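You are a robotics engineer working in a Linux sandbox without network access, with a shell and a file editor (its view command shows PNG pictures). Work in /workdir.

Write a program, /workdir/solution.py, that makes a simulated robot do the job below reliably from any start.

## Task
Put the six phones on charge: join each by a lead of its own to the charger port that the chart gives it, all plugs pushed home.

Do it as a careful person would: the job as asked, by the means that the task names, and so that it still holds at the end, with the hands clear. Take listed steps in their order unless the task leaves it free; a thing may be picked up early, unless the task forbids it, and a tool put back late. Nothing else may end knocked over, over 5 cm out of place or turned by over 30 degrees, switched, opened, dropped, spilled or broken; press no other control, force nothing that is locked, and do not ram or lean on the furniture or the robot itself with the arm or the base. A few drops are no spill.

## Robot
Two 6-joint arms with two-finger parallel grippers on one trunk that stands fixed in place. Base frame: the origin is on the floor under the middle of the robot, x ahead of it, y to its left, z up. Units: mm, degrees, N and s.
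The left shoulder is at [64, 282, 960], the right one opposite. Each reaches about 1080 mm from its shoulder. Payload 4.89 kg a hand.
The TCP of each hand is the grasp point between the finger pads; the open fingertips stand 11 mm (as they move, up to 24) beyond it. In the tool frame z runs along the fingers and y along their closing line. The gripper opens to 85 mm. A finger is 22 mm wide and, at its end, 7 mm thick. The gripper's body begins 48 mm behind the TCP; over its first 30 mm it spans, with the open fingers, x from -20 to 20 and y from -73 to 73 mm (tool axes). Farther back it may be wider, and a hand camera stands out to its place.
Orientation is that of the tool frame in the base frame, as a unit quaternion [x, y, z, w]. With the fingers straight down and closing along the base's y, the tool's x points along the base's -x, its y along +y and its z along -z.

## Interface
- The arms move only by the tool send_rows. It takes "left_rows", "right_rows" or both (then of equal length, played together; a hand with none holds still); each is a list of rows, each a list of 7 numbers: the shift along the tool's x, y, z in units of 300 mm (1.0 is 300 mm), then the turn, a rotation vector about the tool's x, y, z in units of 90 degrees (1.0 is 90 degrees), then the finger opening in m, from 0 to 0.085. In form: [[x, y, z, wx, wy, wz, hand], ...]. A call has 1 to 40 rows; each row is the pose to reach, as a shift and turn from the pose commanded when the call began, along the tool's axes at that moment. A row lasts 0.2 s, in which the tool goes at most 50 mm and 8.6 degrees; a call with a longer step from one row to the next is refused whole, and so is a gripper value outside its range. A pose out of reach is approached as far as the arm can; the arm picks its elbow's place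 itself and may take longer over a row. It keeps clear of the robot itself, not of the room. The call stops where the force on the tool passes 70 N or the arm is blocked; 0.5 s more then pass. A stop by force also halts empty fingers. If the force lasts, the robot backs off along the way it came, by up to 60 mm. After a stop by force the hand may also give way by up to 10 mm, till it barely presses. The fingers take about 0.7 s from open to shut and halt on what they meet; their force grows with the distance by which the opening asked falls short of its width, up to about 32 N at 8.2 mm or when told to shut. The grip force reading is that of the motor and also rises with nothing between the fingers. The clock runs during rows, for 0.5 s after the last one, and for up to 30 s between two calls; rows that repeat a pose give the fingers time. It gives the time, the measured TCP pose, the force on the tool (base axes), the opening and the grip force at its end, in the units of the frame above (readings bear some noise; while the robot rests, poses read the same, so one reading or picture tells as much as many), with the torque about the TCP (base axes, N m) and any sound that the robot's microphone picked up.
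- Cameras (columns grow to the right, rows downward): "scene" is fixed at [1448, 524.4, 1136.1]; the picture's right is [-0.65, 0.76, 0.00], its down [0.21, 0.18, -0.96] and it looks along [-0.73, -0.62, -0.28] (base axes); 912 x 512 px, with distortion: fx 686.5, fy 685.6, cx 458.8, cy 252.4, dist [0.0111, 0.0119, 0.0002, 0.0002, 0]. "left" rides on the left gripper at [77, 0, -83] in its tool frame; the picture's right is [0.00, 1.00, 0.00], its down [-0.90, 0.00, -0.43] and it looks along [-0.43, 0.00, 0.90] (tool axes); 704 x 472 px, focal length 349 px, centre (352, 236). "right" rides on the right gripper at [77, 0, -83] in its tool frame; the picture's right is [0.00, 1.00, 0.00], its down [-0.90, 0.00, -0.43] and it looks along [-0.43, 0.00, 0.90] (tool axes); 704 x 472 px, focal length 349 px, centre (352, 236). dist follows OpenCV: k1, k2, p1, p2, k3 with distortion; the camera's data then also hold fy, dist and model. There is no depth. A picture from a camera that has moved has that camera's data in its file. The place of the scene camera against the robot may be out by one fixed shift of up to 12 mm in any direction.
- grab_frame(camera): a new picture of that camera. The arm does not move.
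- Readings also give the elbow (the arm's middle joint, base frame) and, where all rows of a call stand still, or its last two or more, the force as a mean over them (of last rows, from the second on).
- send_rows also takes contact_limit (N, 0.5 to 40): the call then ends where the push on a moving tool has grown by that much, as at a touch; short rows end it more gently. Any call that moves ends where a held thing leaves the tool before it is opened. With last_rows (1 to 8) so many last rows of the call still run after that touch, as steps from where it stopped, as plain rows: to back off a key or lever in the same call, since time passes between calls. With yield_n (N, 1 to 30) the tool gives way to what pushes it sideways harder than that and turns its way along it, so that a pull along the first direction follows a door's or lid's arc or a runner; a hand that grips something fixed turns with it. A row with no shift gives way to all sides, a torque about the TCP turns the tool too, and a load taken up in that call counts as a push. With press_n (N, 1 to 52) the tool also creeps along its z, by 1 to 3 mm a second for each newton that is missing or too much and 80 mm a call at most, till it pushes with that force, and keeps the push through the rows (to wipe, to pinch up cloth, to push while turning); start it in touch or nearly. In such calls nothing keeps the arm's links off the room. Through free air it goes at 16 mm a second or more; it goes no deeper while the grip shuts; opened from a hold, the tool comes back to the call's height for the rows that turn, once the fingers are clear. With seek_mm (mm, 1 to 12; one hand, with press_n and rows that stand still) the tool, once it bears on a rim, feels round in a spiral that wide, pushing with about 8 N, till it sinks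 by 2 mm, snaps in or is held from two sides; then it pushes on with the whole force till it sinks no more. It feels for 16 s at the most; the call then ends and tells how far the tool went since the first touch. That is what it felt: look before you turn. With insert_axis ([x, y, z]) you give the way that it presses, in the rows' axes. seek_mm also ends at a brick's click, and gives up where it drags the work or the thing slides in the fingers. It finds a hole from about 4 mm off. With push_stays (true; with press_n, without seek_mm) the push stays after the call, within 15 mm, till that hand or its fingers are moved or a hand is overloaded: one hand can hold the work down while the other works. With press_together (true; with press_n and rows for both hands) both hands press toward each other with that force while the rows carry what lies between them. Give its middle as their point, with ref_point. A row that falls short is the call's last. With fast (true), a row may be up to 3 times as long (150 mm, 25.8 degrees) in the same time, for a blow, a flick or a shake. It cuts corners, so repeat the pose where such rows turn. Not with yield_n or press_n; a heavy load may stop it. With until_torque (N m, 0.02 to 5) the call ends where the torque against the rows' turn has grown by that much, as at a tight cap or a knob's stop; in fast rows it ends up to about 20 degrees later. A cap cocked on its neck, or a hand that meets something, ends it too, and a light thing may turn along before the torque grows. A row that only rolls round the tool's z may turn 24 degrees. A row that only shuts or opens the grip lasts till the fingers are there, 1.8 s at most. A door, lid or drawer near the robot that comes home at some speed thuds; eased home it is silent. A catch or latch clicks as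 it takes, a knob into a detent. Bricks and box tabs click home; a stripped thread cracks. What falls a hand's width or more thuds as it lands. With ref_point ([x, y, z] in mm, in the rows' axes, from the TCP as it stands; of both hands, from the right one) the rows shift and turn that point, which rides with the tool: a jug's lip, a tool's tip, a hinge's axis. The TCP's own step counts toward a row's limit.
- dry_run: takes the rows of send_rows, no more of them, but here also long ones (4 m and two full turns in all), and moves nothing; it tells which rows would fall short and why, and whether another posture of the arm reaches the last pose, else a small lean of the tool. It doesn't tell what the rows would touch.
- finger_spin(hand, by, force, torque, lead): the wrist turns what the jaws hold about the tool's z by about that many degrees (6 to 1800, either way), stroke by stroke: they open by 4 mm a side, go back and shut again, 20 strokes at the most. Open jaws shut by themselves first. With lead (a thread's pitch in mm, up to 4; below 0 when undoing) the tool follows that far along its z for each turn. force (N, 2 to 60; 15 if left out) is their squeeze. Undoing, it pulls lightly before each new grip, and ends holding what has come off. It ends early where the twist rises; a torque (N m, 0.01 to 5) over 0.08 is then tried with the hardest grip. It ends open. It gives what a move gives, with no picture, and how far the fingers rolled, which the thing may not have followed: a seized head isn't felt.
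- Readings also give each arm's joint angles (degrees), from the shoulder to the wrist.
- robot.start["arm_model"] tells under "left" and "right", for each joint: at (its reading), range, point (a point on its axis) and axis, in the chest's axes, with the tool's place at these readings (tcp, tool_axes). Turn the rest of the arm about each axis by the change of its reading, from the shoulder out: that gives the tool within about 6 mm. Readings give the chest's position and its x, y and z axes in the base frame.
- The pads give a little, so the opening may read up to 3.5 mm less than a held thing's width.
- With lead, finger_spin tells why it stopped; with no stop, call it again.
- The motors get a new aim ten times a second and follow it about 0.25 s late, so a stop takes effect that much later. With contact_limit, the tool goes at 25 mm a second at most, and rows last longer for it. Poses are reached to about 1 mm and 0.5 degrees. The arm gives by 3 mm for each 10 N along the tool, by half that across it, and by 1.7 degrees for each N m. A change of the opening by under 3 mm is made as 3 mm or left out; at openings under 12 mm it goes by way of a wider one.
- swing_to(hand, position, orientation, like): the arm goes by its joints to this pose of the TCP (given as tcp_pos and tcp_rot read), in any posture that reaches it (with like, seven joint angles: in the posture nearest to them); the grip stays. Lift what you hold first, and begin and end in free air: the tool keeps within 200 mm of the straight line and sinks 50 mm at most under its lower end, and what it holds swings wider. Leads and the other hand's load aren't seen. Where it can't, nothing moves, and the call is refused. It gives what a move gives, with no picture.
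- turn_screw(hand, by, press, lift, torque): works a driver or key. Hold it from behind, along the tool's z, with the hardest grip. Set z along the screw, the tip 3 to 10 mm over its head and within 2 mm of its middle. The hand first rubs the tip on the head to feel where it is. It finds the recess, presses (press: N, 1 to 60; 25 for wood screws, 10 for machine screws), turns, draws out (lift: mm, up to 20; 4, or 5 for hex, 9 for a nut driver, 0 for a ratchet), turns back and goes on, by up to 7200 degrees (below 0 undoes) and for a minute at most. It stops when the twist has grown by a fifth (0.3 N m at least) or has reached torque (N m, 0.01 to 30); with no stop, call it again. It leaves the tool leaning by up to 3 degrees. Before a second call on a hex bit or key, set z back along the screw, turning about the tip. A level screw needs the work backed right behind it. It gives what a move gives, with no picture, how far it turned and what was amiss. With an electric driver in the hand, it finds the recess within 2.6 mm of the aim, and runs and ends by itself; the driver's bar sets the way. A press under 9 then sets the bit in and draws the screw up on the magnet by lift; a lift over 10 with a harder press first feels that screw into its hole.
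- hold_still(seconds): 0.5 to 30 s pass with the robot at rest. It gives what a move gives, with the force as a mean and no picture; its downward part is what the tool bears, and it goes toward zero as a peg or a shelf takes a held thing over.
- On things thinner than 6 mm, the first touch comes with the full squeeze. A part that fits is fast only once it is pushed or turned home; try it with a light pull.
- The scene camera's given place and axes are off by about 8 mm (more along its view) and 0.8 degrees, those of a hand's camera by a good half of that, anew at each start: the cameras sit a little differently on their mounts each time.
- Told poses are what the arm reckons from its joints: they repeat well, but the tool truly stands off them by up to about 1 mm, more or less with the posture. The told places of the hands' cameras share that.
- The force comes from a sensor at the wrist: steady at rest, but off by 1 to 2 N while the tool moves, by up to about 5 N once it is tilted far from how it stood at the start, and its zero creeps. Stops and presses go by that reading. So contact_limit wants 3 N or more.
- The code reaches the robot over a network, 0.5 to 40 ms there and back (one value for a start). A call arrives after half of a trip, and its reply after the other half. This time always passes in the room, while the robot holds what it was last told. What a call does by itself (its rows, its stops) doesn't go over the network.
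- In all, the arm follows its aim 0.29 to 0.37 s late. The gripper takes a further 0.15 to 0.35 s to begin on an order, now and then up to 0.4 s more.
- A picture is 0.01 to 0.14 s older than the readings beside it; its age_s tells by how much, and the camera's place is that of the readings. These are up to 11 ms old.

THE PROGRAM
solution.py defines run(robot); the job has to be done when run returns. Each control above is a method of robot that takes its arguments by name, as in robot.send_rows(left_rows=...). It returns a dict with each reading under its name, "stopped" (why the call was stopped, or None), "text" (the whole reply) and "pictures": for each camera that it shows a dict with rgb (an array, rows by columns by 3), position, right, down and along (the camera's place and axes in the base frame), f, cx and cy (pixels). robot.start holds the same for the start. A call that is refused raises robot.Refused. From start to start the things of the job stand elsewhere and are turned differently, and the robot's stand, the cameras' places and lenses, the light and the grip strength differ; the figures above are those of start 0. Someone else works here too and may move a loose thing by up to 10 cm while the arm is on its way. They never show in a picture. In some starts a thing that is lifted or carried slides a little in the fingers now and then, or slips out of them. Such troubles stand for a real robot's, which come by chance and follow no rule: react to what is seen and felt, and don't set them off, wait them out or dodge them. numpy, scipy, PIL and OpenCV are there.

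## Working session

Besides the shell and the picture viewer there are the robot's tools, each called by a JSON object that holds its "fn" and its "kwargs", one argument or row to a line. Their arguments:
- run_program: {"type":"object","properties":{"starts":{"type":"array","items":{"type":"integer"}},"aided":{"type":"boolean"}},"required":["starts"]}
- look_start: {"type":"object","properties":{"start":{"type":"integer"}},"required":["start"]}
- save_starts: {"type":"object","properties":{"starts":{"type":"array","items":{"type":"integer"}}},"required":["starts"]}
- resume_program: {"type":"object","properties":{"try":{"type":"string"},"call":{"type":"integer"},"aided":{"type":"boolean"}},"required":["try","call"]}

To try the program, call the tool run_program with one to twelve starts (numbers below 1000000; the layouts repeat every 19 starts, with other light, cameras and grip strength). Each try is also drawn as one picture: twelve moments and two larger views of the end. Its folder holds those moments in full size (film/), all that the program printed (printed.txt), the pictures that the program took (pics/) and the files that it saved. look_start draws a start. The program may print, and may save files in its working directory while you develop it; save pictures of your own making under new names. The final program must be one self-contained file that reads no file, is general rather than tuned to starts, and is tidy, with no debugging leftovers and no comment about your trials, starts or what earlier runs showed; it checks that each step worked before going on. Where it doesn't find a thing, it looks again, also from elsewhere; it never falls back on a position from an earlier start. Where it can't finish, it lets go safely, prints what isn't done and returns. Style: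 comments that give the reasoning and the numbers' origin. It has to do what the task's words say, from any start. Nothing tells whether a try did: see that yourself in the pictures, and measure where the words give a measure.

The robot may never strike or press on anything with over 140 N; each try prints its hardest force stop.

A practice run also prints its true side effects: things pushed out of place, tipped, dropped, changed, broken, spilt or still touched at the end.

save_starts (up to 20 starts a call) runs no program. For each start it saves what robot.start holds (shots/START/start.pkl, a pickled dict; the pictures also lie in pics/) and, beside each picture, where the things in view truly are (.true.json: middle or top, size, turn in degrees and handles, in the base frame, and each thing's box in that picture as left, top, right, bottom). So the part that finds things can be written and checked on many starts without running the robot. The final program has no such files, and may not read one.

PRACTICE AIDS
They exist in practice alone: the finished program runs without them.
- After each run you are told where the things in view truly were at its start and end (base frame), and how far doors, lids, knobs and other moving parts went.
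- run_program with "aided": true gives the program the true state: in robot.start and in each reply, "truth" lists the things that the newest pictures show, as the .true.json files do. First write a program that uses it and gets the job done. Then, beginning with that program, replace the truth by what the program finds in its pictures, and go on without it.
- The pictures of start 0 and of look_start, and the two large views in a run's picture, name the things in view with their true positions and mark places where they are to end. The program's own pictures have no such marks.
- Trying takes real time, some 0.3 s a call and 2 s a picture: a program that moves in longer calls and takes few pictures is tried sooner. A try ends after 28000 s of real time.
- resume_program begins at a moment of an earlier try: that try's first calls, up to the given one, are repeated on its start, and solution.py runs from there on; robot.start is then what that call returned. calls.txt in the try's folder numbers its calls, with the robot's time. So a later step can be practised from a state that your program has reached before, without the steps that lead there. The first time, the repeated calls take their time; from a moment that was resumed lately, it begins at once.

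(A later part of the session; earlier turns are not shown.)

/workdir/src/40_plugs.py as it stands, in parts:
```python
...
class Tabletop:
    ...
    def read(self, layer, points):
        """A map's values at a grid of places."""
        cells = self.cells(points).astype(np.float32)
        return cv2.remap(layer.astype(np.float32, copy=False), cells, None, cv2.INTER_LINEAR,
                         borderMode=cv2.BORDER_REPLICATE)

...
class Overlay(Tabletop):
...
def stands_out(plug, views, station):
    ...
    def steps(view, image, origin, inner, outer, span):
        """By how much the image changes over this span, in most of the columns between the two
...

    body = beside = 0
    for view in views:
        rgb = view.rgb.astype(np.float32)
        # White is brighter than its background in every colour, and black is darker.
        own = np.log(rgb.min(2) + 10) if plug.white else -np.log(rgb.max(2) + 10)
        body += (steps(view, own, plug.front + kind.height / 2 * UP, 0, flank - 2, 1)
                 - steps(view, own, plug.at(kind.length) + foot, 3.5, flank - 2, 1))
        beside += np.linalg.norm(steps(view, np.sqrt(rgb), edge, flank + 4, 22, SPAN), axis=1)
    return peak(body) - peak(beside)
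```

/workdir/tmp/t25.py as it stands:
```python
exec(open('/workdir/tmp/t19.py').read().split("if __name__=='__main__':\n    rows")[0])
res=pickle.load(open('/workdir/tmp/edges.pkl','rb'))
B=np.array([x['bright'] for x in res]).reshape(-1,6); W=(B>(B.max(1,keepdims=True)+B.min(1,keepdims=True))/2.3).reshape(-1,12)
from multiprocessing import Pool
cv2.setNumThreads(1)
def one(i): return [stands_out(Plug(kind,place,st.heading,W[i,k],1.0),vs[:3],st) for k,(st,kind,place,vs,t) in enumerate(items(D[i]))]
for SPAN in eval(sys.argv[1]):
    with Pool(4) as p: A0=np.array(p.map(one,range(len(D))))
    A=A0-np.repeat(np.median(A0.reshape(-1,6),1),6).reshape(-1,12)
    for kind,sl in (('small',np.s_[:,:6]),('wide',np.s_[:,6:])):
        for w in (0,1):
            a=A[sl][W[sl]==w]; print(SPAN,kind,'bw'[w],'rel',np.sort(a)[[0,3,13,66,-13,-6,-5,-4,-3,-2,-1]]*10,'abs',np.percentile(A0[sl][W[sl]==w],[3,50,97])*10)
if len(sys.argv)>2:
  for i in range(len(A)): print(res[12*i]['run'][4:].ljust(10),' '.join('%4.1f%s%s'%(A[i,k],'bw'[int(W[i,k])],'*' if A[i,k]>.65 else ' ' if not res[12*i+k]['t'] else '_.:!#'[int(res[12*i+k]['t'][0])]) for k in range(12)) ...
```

```bash
cd /workdir && cp src/40_plugs.py tmp/40_keep.py && for v in "tints(rgb)[...,1:].copy()" "tints(rgb)" "(np.sqrt(rgb)-np.sqrt(rgb).mean(2,keepdims=True))" "(np.sqrt(rgb)-.7*np.sqrt(rgb).mean(2,keepdims=True))"; do python - "$v" <<'E'
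import sys
s=open('/workdir/tmp/40_keep.py').read().replace("steps(view, np.sqrt(rgb), edge","steps(view, %s, edge"%sys.argv[1]); open('/workdir/src/40_plugs.py','w').write(s)
E
echo "$v"; python tmp/t25.py "[1,1.5]"; done; cp tmp/40_keep.py src/40_plugs.py; python tmp/t25.py "[1]" x | grep -E "\*"
```

```text
tints(rgb)[...,1:].copy()
1 small b rel [-10.3  -4.8   0.2   5.4  11.3  12.3  12.6  13.1  13.9  14.2  14.7] abs [ 7.6 18.8 25.5]
1 small w rel [-19.2 -13.2 -10.6  -4.1   0.1   0.8   0.8   1.7   1.8   3.1  66.6] abs [ 0.3  9.1 14.1]
1 wide b rel [-6.1 -5.  -4.2 -2.3 -0.9 -0.5 -0.4 -0.4  0.5  3.9  5. ] abs [-9.6 -6.  -1.9]
1 wide w rel [-0.5  0.   0.8  1.9  3.2  3.6  3.7  4.1  8.8  9.8 28.8] abs [-3.5 -1.7  1.4]
1.5 small b rel [-5.6 -3.   0.2  5.8 12.2 13.3 13.4 13.6 14.  14.  14. ] abs [ 8.6 19.1 25.8]
1.5 small w rel [-18.3 -11.9 -10.7  -4.   -0.    0.7   0.8   1.8   1.8   2.9  65.3] abs [ 0.8  8.9 14.2]
1.5 wide b rel [-6.  -5.  -4.1 -2.3 -0.8 -0.6 -0.5 -0.3  0.5  3.6  4.9] abs [-9.3 -5.8 -2.1]
1.5 wide w rel [-0.5  0.   0.8  1.9  3.   3.6  4.   4.   8.9  9.8 29. ] abs [-3.5 -1.6  1.2]
tints(rgb)
1 small b rel [-11.2  -6.9  -2.4   2.5  11.2  12.7  12.9  13.2  13.4  14.1  15.6] abs [ 4.8 15.1 25.2]
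1 small w rel [-13.7 -10.3  -6.7  -1.7   1.6   3.1   3.4   3.5   4.8   5.5  69.6] abs [ 3.9  9.6 14.5]
1 wide b rel [-6.4 -5.4 -4.1 -2.2 -1.  -0.5 -0.5 -0.3  0.1  4.3  4.5] abs [-4.9 -1.8  1. ]
1 wide w rel [-0.5  0.2  0.8  2.   3.2  3.9  4.1  4.7  9.5 10.  29.1] abs [0.8 2.4 4.4]
1.5 small b rel [-14.3 -10.5  -2.    3.3  10.6  12.7  13.   13.1  13.1  13.4  14.2] abs [ 3.4 17.  25.2]
1.5 small w rel [-13.4 -10.1  -6.7  -2.5   1.5   2.7   3.1   3.2   4.    4.   66.2] abs [ 4.2 10.3 15.6]
1.5 wide b rel [-6.4 -5.5 -4.  -2.2 -0.9 -0.6 -0.5 -0.3  0.   4.3  4.9] abs [-4.6 -1.1  1.6]
1.5 wide w rel [-0.6  0.1  0.8  2.   3.2  4.   4.3  4.5  9.3  9.9 29.1] abs [1.3 3.  5.4]
(np.sqrt(rgb)-np.sqrt(rgb).mean(2,keepdims=True))
1 small b rel [-7.8 -4.3 -0.1  5.  10.  10.9 11.5 11.6 11.7 12.4 12.9] abs [ 7.4 17.6 23.7]
1 small w rel [-16.4 -11.3  -8.5  -3.3   0.1   1.    1.6   1.7   1.9   1.9  68.4] abs [ 2.7  8.8 13.3]
1 wide b rel [-6.1 -5.2 -4.2 -2.2 -0.8 -0.5 -0.4 -0.3  0.3  4.   5. ] abs [-8.2 -4.9 -1.6]
1 wide w rel [-0.3  0.1  0.7  1.9  3.1  3.6  3.7  4.2  9.2  9.4 28.8] abs [-2.7 -0.8  1.6]
1.5 small b rel [-5.5 -2.1  0.2  4.8 10.8 11.6 11.7 11.9 12.1 12.2 12.9] abs [ 8.4 17.5 24.1]
1.5 small w rel [-14.3 -10.5  -7.6  -3.2  -0.1   0.3   0.4   1.    1.5   1.9  68.5] abs [ 3.4  8.9 13.8]
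1.5 wide b rel [-5.9 -4.9 -3.9 -2.2 -0.8 -0.5 -0.3 -0.2  0.4  3.5  4.8] abs [-8.2 -4.8 -1.7]
1.5 wide w rel [-0.4  0.2  0.8  1.9  3.   3.8  3.9  4.   8.9  9.5 28.9] abs [-2.7 -0.7  1.5]
(np.sqrt(rgb)-.7*np.sqrt(rgb).mean(2,keepdims=True))
1 small b rel [-9.7 -6.  -1.5  2.5  7.9  8.7  9.6  9.6 10.  10.1 10.7] abs [ 4.8 15.5 22.1]
1 small w rel [-13.4  -9.9  -6.4  -2.3   1.3   3.1   3.5   3.8   4.    4.5  67.4] abs [ 5.4  9.7 14.5]
1 wide b rel [-6.4 -5.4 -3.9 -2.2 -1.  -0.5 -0.4 -0.2  0.2  4.4  4.6] abs [-4.5 -1.6  1.2]
1 wide w rel [-0.4  0.2  0.8  1.9  3.2  3.8  4.2  4.9  9.5 10.1 29.1] abs [1.  2.5 4.5]
1.5 small b rel [-9.4 -5.1 -0.8  3.2  7.9  9.3  9.3  9.7  9.9  9.9 10.4] abs [ 8.3 16.6 22.4]
1.5 small w rel [-13.9  -9.8  -6.6  -2.4   0.9   2.4   3.3   3.3   4.1   4.2  68.5] abs [ 5.7 10.1 15.7]
1.5 wide b rel [-6.2 -5.4 -3.9 -2.2 -0.9 -0.5 -0.5 -0.2  0.2  4.7  4.7] abs [-4.2 -1.   1.9]
1.5 wide w rel [-0.4  0.2  0.8  1.9  3.1  4.   4.2  4.8  9.4  9.8 29. ] abs [1.4 3.1 5.5]
start193   -0.1b  -0.4w_  0.1w_  0.3b_ -0.8w_  5.0b*  0.3w_ -0.3b  -0.2b_ -0.3b.  0.5w.  0.2w_
start193   -0.0b  -0.6w_  0.0w_  0.2b_ -0.8w_  0.7b*  0.2w_ -0.3b  -0.3b_ -0.2b.  0.3w_  0.2w_
start202    0.1b  -0.0w_  0.2w_  0.0b_ -0.3w_ -6.6b_  0.2w_ -0.2b  -0.3b_ -0.1b_  1.0w*  0.1w_
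start213   -0.2b   7.2w*  0.3w_  0.2b_ -0.2w_ -8.1b_  0.2w_ -0.2b  -0.2b_ -0.2b_  0.2w_  0.2w_
start219    0.2b  -0.5w_  0.8w*  0.3b_ -0.7w_ -0.2b_  0.1w. -0.5b  -0.1b. -0.5b_  0.3w.  0.2w.
start219   -0.2b  -0.4w_  0.2w_  0.3b_ -0.7w_  1.6b*  0.0w. -0.6b  -0.0b. -0.7b_  0.2w.  0.1w.
start220    0.1b  -0.1w_  0.3w_ -0.3b_ -0.3w_  0.7b*  0.2w_ -0.0b  -0.2b_ -0.4b_  0.2w.  0.0w_
start221    0.1b  -0.4w_ -0.1w_  0.2b_ -1.0w_  1.2b*  0.2w_ -0.4b  -0.4b_ -0.2b_  0.2w.  0.2w.
start8      0.2b  -0.2w_  0.4w_  0.4b_ -0.8w_ -1.0b_  0.3w_ -0.3b  -0.3b_ -0.3b.  2.9w*  0.3w_
start238   -0.1b  -0.1w_  0.3w_  0.1b_ -0.3w_  0.7b*  0.2w_ -0.2b  -0.3b_ -0.1b_  0.3w.  0.1w_
start3002  -0.1b   0.0w   0.6w   0.4b  -0.0w  -0.6b   0.3w  -0.3b  -0.2b  -0.4b   0.2w   1.0w*
start3004  -0.0b  -0.2w   0.0w   0.2b  -0.4w   0.9b*  0.3w  -0.2b  -0.3b  -0.3b   0.2w   0.2w 
start3008   0.2b  -0.4w  -0.2w   0.3b  -0.9w   1.0b*  0.3w  -0.2b  -0.3b  -0.2b   0.3w   0.2w 
start3011  -0.2b   0.2w   0.7w*  0.5b  -0.2w  -0.2b   0.3w  -0.4b  -0.2b  -0.1b   0.3w   0.1w 
```

```bash
cd /workdir; wc -l src/*.py; cat src/70_job.py
```

```text
   192 src/10_base.py
   114 src/20_camera.py
   142 src/30_station.py
   109 src/35_chart.py
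   402 src/40_plugs.py
   176 src/50_survey.py
   734 src/60_skills.py
   499 src/70_job.py
  2368 total


# ------------------------------------------------------------------------------------ the job

class Job(Handler):
    """Chooses what to do next from fresh pictures, one plug at a time."""

    # Stands for a view of all the leads: from above, and from either side.  The other two also
    # see the table beside the charger's ends, which the fingers hide from the first.
    OVERVIEWS = np.array([(-10, 95, 290, 0, 10, 0), (-180, 35, 260, 0, 10, 20),
                          (80, 70, 250, 0, 10, 8)])
    # The order of the leads, counted from the robot.  The two farthest are out of reach and have
    # to be slid nearer, so the one before them goes first and makes room.
    SEQUENCE = (3, 4, 5, 2, 1, 0)
    # With the slides, the job takes some 20 steps; it is given up after many times as much.
    MOST_STEPS, MOST_TROUBLES = 150, 40

    def __init__(self, robot):
        super().__init__(robot)
        self.troubles = 0
        self.top = None  # the last overview
        self.subject = None  # the end that is being dealt with
        self.suspects = []  # seated ends of which one has come loose, the likeliest first

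    def overview(self):
        """Look at all the leads, and bring what is known of their ends up to date."""
        # After each trouble the stands shift, so that other things are hidden than before.
        stands = self.OVERVIEWS + [*((0, 0), (-25, -20), (20, -35))[self.troubles % 3], 0, 0, 0, 0]
        top = self.top = Tabletop(self.look_around(stands[:1])[0], self.station)
        # Plugs that are in their holes appear in the picture too, shifted by their height.
        seated = [top.as_seen(end.plug.at(back)) for end in self.seated() for back in (6, 18, 30)]
        sources = {plug: top for plug in top.plugs()
                   if all(np.linalg.norm(plug.middle - place) > 11 for place in seated)}
        # If not all the loose plugs are plain to see, the other stands look under the cables.
        if sum(plug.score > 0.62 for plug in sources) < len(self.holes) - len(self.seated()):
            others = [Tabletop(view, self.station) for view in self.look_around(stands[1:])]
            overlay = Overlay([top] + others)
            log('  single', list(sources))  #D
            # What only the first picture shows is in the air, and so more often a cable.
            for plug in sources:
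                plug.score -= 0.08
            sources.update({plug: overlay for plug in overlay.plugs()})
            log('  overlay', [plug for plug in sources if sources[plug] is overlay])  #D
        self.adopt(top, self.follow(distinct(sources), sources))
        log('overview', [end.plug if end.plug in sources else ('?', end.plug, end.hint and end.hint[0]) for end in self.loose()])  #D
        return top

    def follow(self, plugs, sources):
        """Match the known loose ends with the plugs now seen; return the plugs left over.

        Most plugs stay where they were, so the cost soon levels off with distance: one that was
        dragged far cannot take the place of one that lies still.  An end may also be hidden, but
        that grows less likely with each close look that does not find it.  A far move costs 1,
        and so does a wrong colour or a score as poor as that of mere cables.
        """
        loose = self.loose()
        costs = np.zeros((len(loose), len(plugs) + len(loose)))
        for row, end in enumerate(loose):
            costs[row] = 1.35 + 0.3 * min(len(end.searched), 2)
            for column, plug in enumerate(plugs):
                distance = np.linalg.norm(plug.middle - sources[plug].as_seen(end.plug.middle))
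                tried = sum(np.linalg.norm(plug.middle - place) < 15 for place in end.searched)
                costs[row, column] = (
                    1 - np.exp(-distance / 25) + distance / 900 + 0.8 * tried
                    + abs(wrapped(plug.heading - end.plug.heading)) / 900
                    + 3 * max(0.62 - plug.score, 0) + 0.9 * (plug.white != end.white)
                    + 0.3 * (plug.kind is not end.kind))
        columns = linear_sum_assignment(costs)[1]
        for end, column in zip(loose, columns):
            end.hint = None
            if column < len(plugs):
                source = sources[plugs[column]]
                plugs[column].white = end.white
                plug = source.plug_near(plugs[column], [end.kind])
                sources[plug] = source  #D
                if min(plug.score, plugs[column].score) > 0.56:
                    end.plug, end.eye = plug, source.eye
                else:
                    end.hint = plug, source.eye
        return [plug for column, plug in enumerate(plugs) if column not in columns]

    def adopt(self, top, plugs):
        """Make leads of those plugs that a cable is seen to join.

        Where two cables run together, it helps that a lead's ends mostly lie near each other.
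        """
        wide, small = ([plug for plug in plugs if plug.kind is kind and plug.score > 0.5]
                       for kind in (WIDE, SMALL))
        if len(self.ends) >= len(self.holes) or not wide or not small:
            return
        likely = np.array([[
            (link + np.exp(-np.linalg.norm(one.middle - other.middle) / 80)
             + 3 * min(one.score, other.score, 0.65)) * (one.white == other.white)
            for link, other in zip(top.links(one.cable_end, one.heading, one.white, small), small)]
            for one in wide])
        log('adopt', wide, small, likely * 10)  #D
        for row, column in sorted(zip(*linear_sum_assignment(likely, maximize=True)),
                                  key=lambda pair: -likely[pair]):
            # Two sure plugs count 1.95, so the rest has to come from the cable or their nearness.
            if likely[row, column] > 2.35 and len(self.ends) < len(self.holes):
                one, other = End(wide[row], top.eye), End(small[column], top.eye)
                one.twin, other.twin = other, one
                self.ends += [one, other]

    def before_port(self, port, places, aside=0.0, ahead=0.0):
        """Which of these places a plug in that port would put out of the fingers' reach, give or
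        take the margins.  That is its own width and length, and a finger's room around it."""
        offsets = places - port.place
        return ((abs(offsets @ self.station.across) < 21 + aside)
                & (offsets @ self.station.ahead < 50 + ahead))

    def in_the_way(self, plug, goals, other):
        """For which goals the plug, or the cable that it trails, would close in on the other."""
        spine = other.spine()[0][::3, :2]
        path = np.array([plug.at(back) + share * (1 - back / 130) * (goals - plug.middle)
                         for back in (5, 20, 45, 70) for share in (0, 0.25, 0.5, 0.75, 1)])[..., :2]
        apart = np.linalg.norm(path[..., None, :] - spine, axis=-1).min(-1).reshape(4, 5, -1)
        # The body needs room for a finger beside it, the cable only half as much.
        room = np.minimum(np.array([25, 25, 12, 12])[:, None], apart[:, 0] - 1)
        return (apart[:, 1:].min(1) < room).any(0) | (apart[:2, -1].min(0) < 23)

    def wrong_side(self, end, places):
        """At which of these places an end would lie crossed with its twin.

        The cables keep the bend that they were laid out with, which has the wide plug on the right
        as seen from the tips.  Against that bend, the cable tends to turn a loose plug on its edge.
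        """
        right = (places - end.twin.plug.middle) @ direction(end.twin.plug.heading - 90)
        return (right if end.kind is WIDE else -right) < 0

    def slide_costs(self, end, top, places, port, claims):
        """What it costs to bring an end to each of the places, in mm of way; 1000 rules one out."""
        station, plug = self.station, end.plug
        # What covers a hand's room around a place counts, except for the plug itself.
        clutter = top.clutter()
        cv2.line(clutter, *top.cells(plug.at(np.array([[-8], [55]]))).round().astype(int).tolist(),
                 0, int(22 / top.STEP))
        clutter = cv2.blur(clutter, (int(40 / top.STEP), int(36 / top.STEP)))
        distances = np.linalg.norm((places - plug.middle)[:, :2], axis=1)
        costs = distances + 200 * top.read(clutter, places[None])[0]
        # A plug that keeps springing back is slid farther each time.
        costs += 1000 * (distances < 15 + 10 * np.clip(end.shifts - 2, 0, 4))
        # Close to the charger, the cables from the phones hang in the hand's way.
        costs += np.maximum(55 - station.local(places)[:, 1], 0)
        # Pushed back along its own cable, a plug tends to swing round or to spring back.
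        costs += np.maximum((places - plug.middle) @ direction(plug.heading), 0)
        for hole in self.holes:
            if hole is port or hole.kind is WIDE and hole.end:
                costs += 1000 * self.before_port(hole, places, 9, 9)
            if hole.kind is WIDE and hole.end:
                # The way there must not cross a seated plug, and had better not cross its cable.
                here, there = ((station.local(where) - station.local(hole.place)).T
                               for where in (plug.middle, places))
                share = abs(here[0]) / (abs(here[0] - there[0]) + 1e-6)
                crossing = here[1] + share * (there[1] - here[1])
                costs += (here[0] * there[0] < 0) * np.where(crossing < 65, 1000, 40)
        if np.linalg.norm(plug.middle - end.twin.plug.middle) < 90:
            costs += 100 * self.wrong_side(end, places)
        for other in self.loose():
            if other is not end:
                claimed = any(other is claimant for claimant, _ in claims)
                costs += (1000 if claimed else 90) * self.in_the_way(plug, places, other.plug)
        return costs

    def better_place(self, end, top, pitches, port=None, claims=(), slack=0.0):
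        """The plug as it would lie at the nearest place where it can be taken with ease.

        It keeps clear of `port`, and of the ways that other plugs claim for themselves.  With
        `slack` it may still lie so far out of reach.
        """
        station, plug = self.station, end.plug
        places = grid(station.at(0, 0, end.kind.height / 2), station.across, station.ahead,
                      np.arange(-215, 230, 5), np.arange(36, 190, 5)).reshape(-1, 3)
        # Some reach is kept in hand, and more for a plug that has sprung back or lagged before.
        outward = (6 + 5 * min(end.shifts, 4) - slack) * station.across
        # On the way it is turned toward the charger, by 50 degrees at most.
        off_square = wrapped(plug.heading - station.heading)
        turn = np.clip(np.clip(off_square, -30, 15) - off_square, -50, 50)
        for index in np.argsort(self.slide_costs(end, top, places, port, claims)):
            laid = plug.moved(places[index] - plug.middle, turn)
            farther = laid.moved(outward)
            if (self.overreach(farther) < 70 and self.plan_grasp(farther, pitches, [], EASY)
                    and (slack or self.plan_grasp(laid, pitches, self.seated(), EASY))
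                    and not any(self.in_the_way(claimant.plug, goal[None], laid)[0]
                                for claimant, goal in claims)):
                return laid
        raise Trouble('there is no room for the %s plug' % end.kind.name)

    def shift(self, end, top, close, pitches, port=None, claims=(), slack=0.0):
        """Slide a plug toward a better place, or else first a plug that lies in its way there.

        `close` holds the pictures of `look_at`, if they have just been taken.
        """
        goal = self.better_place(end, top, pitches, port, claims, slack)
        log('shift', end.plug, 'to', goal)  #D
        claims = [*claims, (end, goal.middle)]
        blockers = [other for other in self.loose() if all(other is not one for one, _ in claims)
                    and other.shifts < 5 and other.failures < 3
                    and self.in_the_way(end.plug, goal.middle[None], other.plug)[0]]
        if blockers and len(claims) < 4:
            other = min(blockers, key=lambda one: np.linalg.norm(one.plug.middle - end.plug.middle))
            return self.shift(other, top, None, [0], port, claims)
        self.subject = end
        end.shifts, end.fumbles = end.shifts + 1, 0
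        close = close or self.look_at(end)
        shift = (goal.middle - end.plug.middle) * [1, 1, 0]
        turn = wrapped(goal.heading - end.plug.heading)
        # Over a longer stroke the fingertip would creep off the plug.
        share = 1 / max(1, np.linalg.norm(shift) / 80, abs(turn) / 50)
        self.slide(end, share * shift, share * turn, close)

    def easy_holes(self, hole):
        """The like holes that an upright hand reaches, the nearest to this one's partner first."""
        return sorted((other for other in self.holes
                       if other.kind is hole.kind and self.pitches_for(other)),
                      key=lambda other: np.linalg.norm(other.place - hole.partner.place))

    def stand_in(self, end, hole):
        """The hole that an end goes into first, on its way to this one; None if it finds no room.

        An upright hand has to reach it.  And the cable from a port must not come to lie along its
        lead's small plug, so in that case the wide plug waits in the next port.
        """
        spares = [other for other in self.easy_holes(hole) if not other.end]
        if hole not in spares:
            return spares[0] if spares else None
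        twin = end.twin.plug.middle
        if end.kind is SMALL or end.twin.hole or not self.before_port(hole, twin, 9, np.inf):
            return hole
        side = np.sign(self.across(end.plug.middle) - self.across(twin))
        return next((other for other in spares
                     if np.linalg.norm(other.place - hole.place) < 1.5 * PORT_PITCH
                     and side * (self.across(other.place) - self.across(twin)) > 30), hole)

    def choose(self):
        """The end to deal with next and its hole; of a fresh lead, the wide end.

        A lead that is begun is finished at once, before other cables come to lie on its free end.
        The free leads go to the free pairs of holes in the order in which they lie, so that the
        fewest cross.
        """
        ports = sorted((hole for hole in self.holes if hole.kind is WIDE),
                       key=lambda port: self.across(port.place + port.partner.place))

        def turn(hole):
            """A phone beyond easy reach needs another one as its stand-in, so it cannot be late."""
            port = hole if hole.kind is WIDE else hole.partner
            usual = self.SEQUENCE.index(ports.index(port))
            return usual if self.pitches_for(port.partner) else min(usual, 2.4)

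        moves = [(turn(end.twin.goal) / 10 - 1, end, end.twin.goal.partner)
                 for end in self.loose() if end.twin.hole]
        # A plug stays in its stand-in until the far leads are done, as its loop would hinder them.
        moves += [(2.5, end, end.goal) for end in self.seated() if end.hole is not end.goal]
        goals = [end.goal for end in self.seated()]
        free = [port for port in ports if port not in goals and port.partner not in goals]
        leads = [end for end in self.loose() if end.kind is WIDE and not end.twin.hole]
        if free and leads:
            gaps = [[self.across((end.plug.middle + end.twin.plug.middle) / 2)
                     - (ports.index(port) - 2.5) * PHONE_PITCH for port in free] for end in leads]
            moves += [(turn(free[column]), leads[row], free[column])
                      for row, column in zip(*linear_sum_assignment(np.square(gaps)))]
        moves = [move for move in moves if not move[2].end]
        if not moves:
            raise Trouble('no free lead is to be seen')
        # An end that keeps failing lets the others go first, which may free it.
        return min(moves, key=lambda move: move[0] + 0.4 * max(move[1].failures - 6, 0) ** 2)[1:]

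    def small_goes_first(self, wide, port):
        """Whether a fresh lead is better begun at its small end.

        The end that waits is drawn up to 30 mm toward the charger, and must not get under a plug
        there.  And of a far lead, the nearer end clears the way for the other.
        """
        def cornered(end, ports):
            return any(self.before_port(hole, end.plug.middle, 10, 30) for hole in ports)

        small = wide.twin
        filled = [end.hole for end in self.seated() if end.kind is WIDE]
        if port.partner.end or abs(wide.failures - small.failures) > 2:
            return wide.failures > small.failures and not port.partner.end
        if self.overreach(wide.plug) > max(self.overreach(small.plug), 0):
            return True
        return (cornered(small, filled + [self.stand_in(wide, port) or port])
                and not cornered(wide, filled))

    def check_seat(self):
        """After a pop, find the plug that has come loose: put in the likeliest afresh."""
        end = self.subject = self.suspects[0]
        hole = end.hole
        if not (hole and self.draw_out(end)):
            self.suspects.clear()
        del self.suspects[:1]
        if hole:
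            self.insert(hole)

    def inspect(self):
        """Look at the seated plugs from close by, and suspect the one that stands most askew.

        A plug that is fast has 2 degrees of play sideways and 4 up and down; one that was levered
        out of its seat, which makes no sound, stands 6 degrees askew or more.  The bounds lie
        between these, with more room for the tilt, which shows poorly from above.
        """
        heading, worst = self.station.heading, 1.0
        views = self.look_around([(across, -25, 150, 0, 0, 0) for across in range(-230, 200, 70)])
        for end in self.seated():
            place = end.hole.place
            views.sort(key=lambda view: abs(self.across(view.pos) - self.across(place)))
            plug = as_seated(Plug(end.kind, place, heading, end.white, 1.0), views[:3])
            skew = np.hypot(wrapped(plug.heading - heading) / 3.6, plug.tilt / 11)
            # The flanks of a black plug in deep shade still score 0.4; under half that, it is gone.
            amiss = skew if plug.score > 0.2 else 1.5
            log('inspect', end.hole.name, plug, '%.2f' % amiss, [(t['yaw'], t['tilt']) for t in self.truths(end.hole.place + 7 * self.station.ahead)])  #D
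            end.askew = amiss > 1
            if amiss > worst and end.doubts < 2:
                worst, self.suspects = amiss, [end]
                end.plug = Plug(end.kind, end.plug.front, plug.heading, end.white, 1.0)
        for end in self.suspects:
            end.doubts += 1
        return not self.suspects

    def resting_place(self, end, top):
        """How a plug that is in the fingers had best be laid on the table."""
        if not end.twin.hole:
            return self.better_place(end, top, [0])
        return end.plug.moved(self.open_spot(end, top) - end.plug.middle,
                              self.station.heading - end.plug.heading)

    def evict(self, end, top):
        """Take a plug out of its hole for the time being, and lay it on the table."""
        log('evict', end.hole.name)  #D
        self.draw_out(end)
        self.put_down(self.resting_place(end, top))

    def open_spot(self, end, top):
        """The barest spot of the table where this end can be taken, and not far from its twin."""
        station = self.station
        places = grid(station.at(0, 0, end.kind.height / 2), station.across, station.ahead,
                      np.arange(-180, 110, 10), np.arange(90, 210, 10)).reshape(-1, 3)
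        clutter = cv2.blur(top.clutter(), (int(70 / top.STEP),) * 2)
        # The twin goes back into its hole, and from 250 mm on it would drag this end along.
        apart = np.linalg.norm(places - end.twin.hole.place, axis=1)
        reach = np.linalg.norm((places - self.hand.shoulder)[:, :2], axis=1)
        costs = (1500 * top.read(clutter, places[None])[0] + 40 * self.dice.random(len(places))
                 + 0.5 * apart + 6 * np.maximum(apart - 250, 0) + 80 * self.wrong_side(end, places)
                 + 1000 * (reach > UPRIGHT_REACH - 20))
        return places[costs.argmin()]

    def set_free(self, end, top):
        """Make a plug that is lost or stuck fit to be taken; return False if there is no need.

        It is drawn into the open by its lead's other end.  If that cannot be had either, a plug
        that covers it is taken out for the time being.
        """
        if end.twin.hole and (len(end.searched) >= 3 or end.setbacks >= 4 or end.shifts >= 7):
            spot, hole = self.open_spot(end, top), end.twin.hole
            self.draw_out(end.twin)
            end.setbacks, end.shifts, end.fumbles, end.searched = 0, 0, 0, []
            self.hang_out(spot)
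            self.insert(hole)
            return True
        for other in self.seated():
            if (end.setbacks >= 4 and other.kind is WIDE
                    and self.before_port(other.hole, end.plug.middle)):
                end.setbacks, end.searched = 0, []
                self.evict(other, top)
                return True
        return False

    def step(self):
        """Do the next thing toward filling a hole."""
        if self.hand.pops and not self.suspects:
            # Most often it was pulled out by its own cable, or else by one that the hand caught.
            place = self.hand.pops.pop(0)
            self.suspects = sorted(self.seated(), key=lambda end: (
                end.twin is not self.subject, np.linalg.norm(end.plug.middle - place)))
        if self.suspects:
            return self.check_seat()
        self.subject = None
        for socket in self.holes:
            if socket.doubtful and not socket.end:
                self.measure_again(socket)
        top = self.overview()
        end, hole = self.choose()
        self.subject = end
        if end.hole:
            self.draw_out(end)
            return self.insert(end.goal)
        if not end.twin.hole:
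            # A leaning hand needs room, so a far plug is slid in before its own lead stands there.
            if self.overreach(end.plug) > 65 and end.shifts < 4 and end.failures < 3:
                return self.shift(end, top, None, [0], slack=30)
            if self.small_goes_first(end, hole):
                end, hole = end.twin, hole.partner
        self.subject = end
        log('=====', end.plug, 'for', hole.name)  #D
        if not self.set_free(end, top):
            self.bring(end, hole, top)

    def bring(self, end, hole, top):
        """Put a loose end into its hole or a stand-in, or else do what has to come before that."""
        target = self.stand_in(end, hole)
        if not target:
            return self.evict(self.easy_holes(hole)[0].end, top)
        pitches = self.pitches_for(target)
        # A loose plug right before the port would end up under the one that goes in there.
        for other in self.loose():
            if (hole.kind is WIDE and other is not end and other.shifts < 3 and other.failures < 3
                    and self.before_port(target, other.plug.middle)):
                return self.shift(other, top, None, [0], target)
        close = self.look_at(end)
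        plan = functools.partial(self.plan_grasp, end.plug, pitches,
                                 [other for other in self.ends if other is not end])
        # An odd grasp is only risked once several slides have not helped.
        grasp = plan(PLAIN) or plan(PLAIN, shove=True) or end.shifts >= 4 and plan(np.inf)
        if end.fumbles >= 2 or not grasp:
            return self.shift(end, top, close, pitches)
        aside, back, risk = self.way_in(end, grasp.over, grasp.axes, close, grasp)
        if end.shifts < 2 and (risk > 1.3 or self.hemmed(end.plug, close)):
            log('  hemmed')  #D
            return self.shift(end, top, close, pitches)
        end.fumbles += 1
        self.take(end, grasp, aside, back)
        end.goal = hole
        self.insert(target)

    def recover(self):
        """After a trouble: put away a plug that is still held, and lift the hand."""
        hand, hold = self.hand, self.hold
        end = hold and hold.end
        if end and not end.hole:
            below = np.append(self.held_front()[:2], self.station.table + end.kind.height / 2)
            if hold.source and hold.source is not end.goal:
                # It is safest back in its stand-in.  Once off its diagonal, it rolls till square.
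                self.rise()
                hand.travel(leg(dwell=8))
                if abs(hand.gap - end.kind.width) <= 0.5:
                    hold.roll = 0
                with contextlib.suppress(*FAILURES):
                    self.check_hold()
                    return self.insert(hold.source)
            if hand.gap > 5:
                for place in (lambda: self.resting_place(end, self.top), lambda: end.plug):
                    with contextlib.suppress(*FAILURES):
                        return self.put_down(place())
            # It has slipped out, and lies somewhere below.
            end.plug = end.plug.moved(below - end.plug.front)
        self.let_go()

    def undone(self):
        """The ports that are not yet joined to their phones."""
        return [hole for hole in self.holes
                if hole.kind is WIDE and not (hole.end and hole.end.twin.hole is hole.partner)]

    def work(self):
        """Go on until all is done and has been checked, or troubles will not cease."""
        self.survey()
        log('pitches', [(hole.name, self.pitches_for(hole)) for hole in self.holes])  #D
        for _ in range(self.MOST_STEPS):
            try:
                if not (self.undone() or self.suspects or self.hand.pops) and self.inspect():
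                    return
                self.step()
            except FAILURES as failure:
                log('TROUBLE', failure if isinstance(failure, Trouble) else traceback.format_exc())  #D
                self.troubles += 1
                if self.subject:
                    self.subject.failures += 1
                    self.subject.setbacks += 1
                self.recover()
                if self.troubles > self.MOST_TROUBLES:
                    raise
        raise Trouble('the leads do not come right')

    def withdraw(self):
        """Put away whatever is held, and take the hand well clear of the work."""
        if self.station:
            self.recover()
            self.hand.move(leg(self.station.at(0, -25, 250), hand_frame(self.station.heading), 85))

    def shortcomings(self):
        """What is not done, in words."""
        if not self.holes:
            return ['no phone is put on charge']
        return ([f'{port.name} is not joined to {port.partner.name}' for port in self.undone()]
                + [f'the plug in {end.hole.name} may not be pushed home' for end in self.seated()
                   if end.askew or end in self.suspects])


def run(robot):
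    """Do the job, take the hand away in any case, and tell how it has ended."""
    job = Job(robot)
    for stage in (job.work, job.withdraw):
        try:
            stage()
        except FAILURES as failure:
            print('Stopped:', failure)
    missing = job.shortcomings()
    print('Not done: ' + '; '.join(missing) if missing else 'All six phones are on charge.')
```

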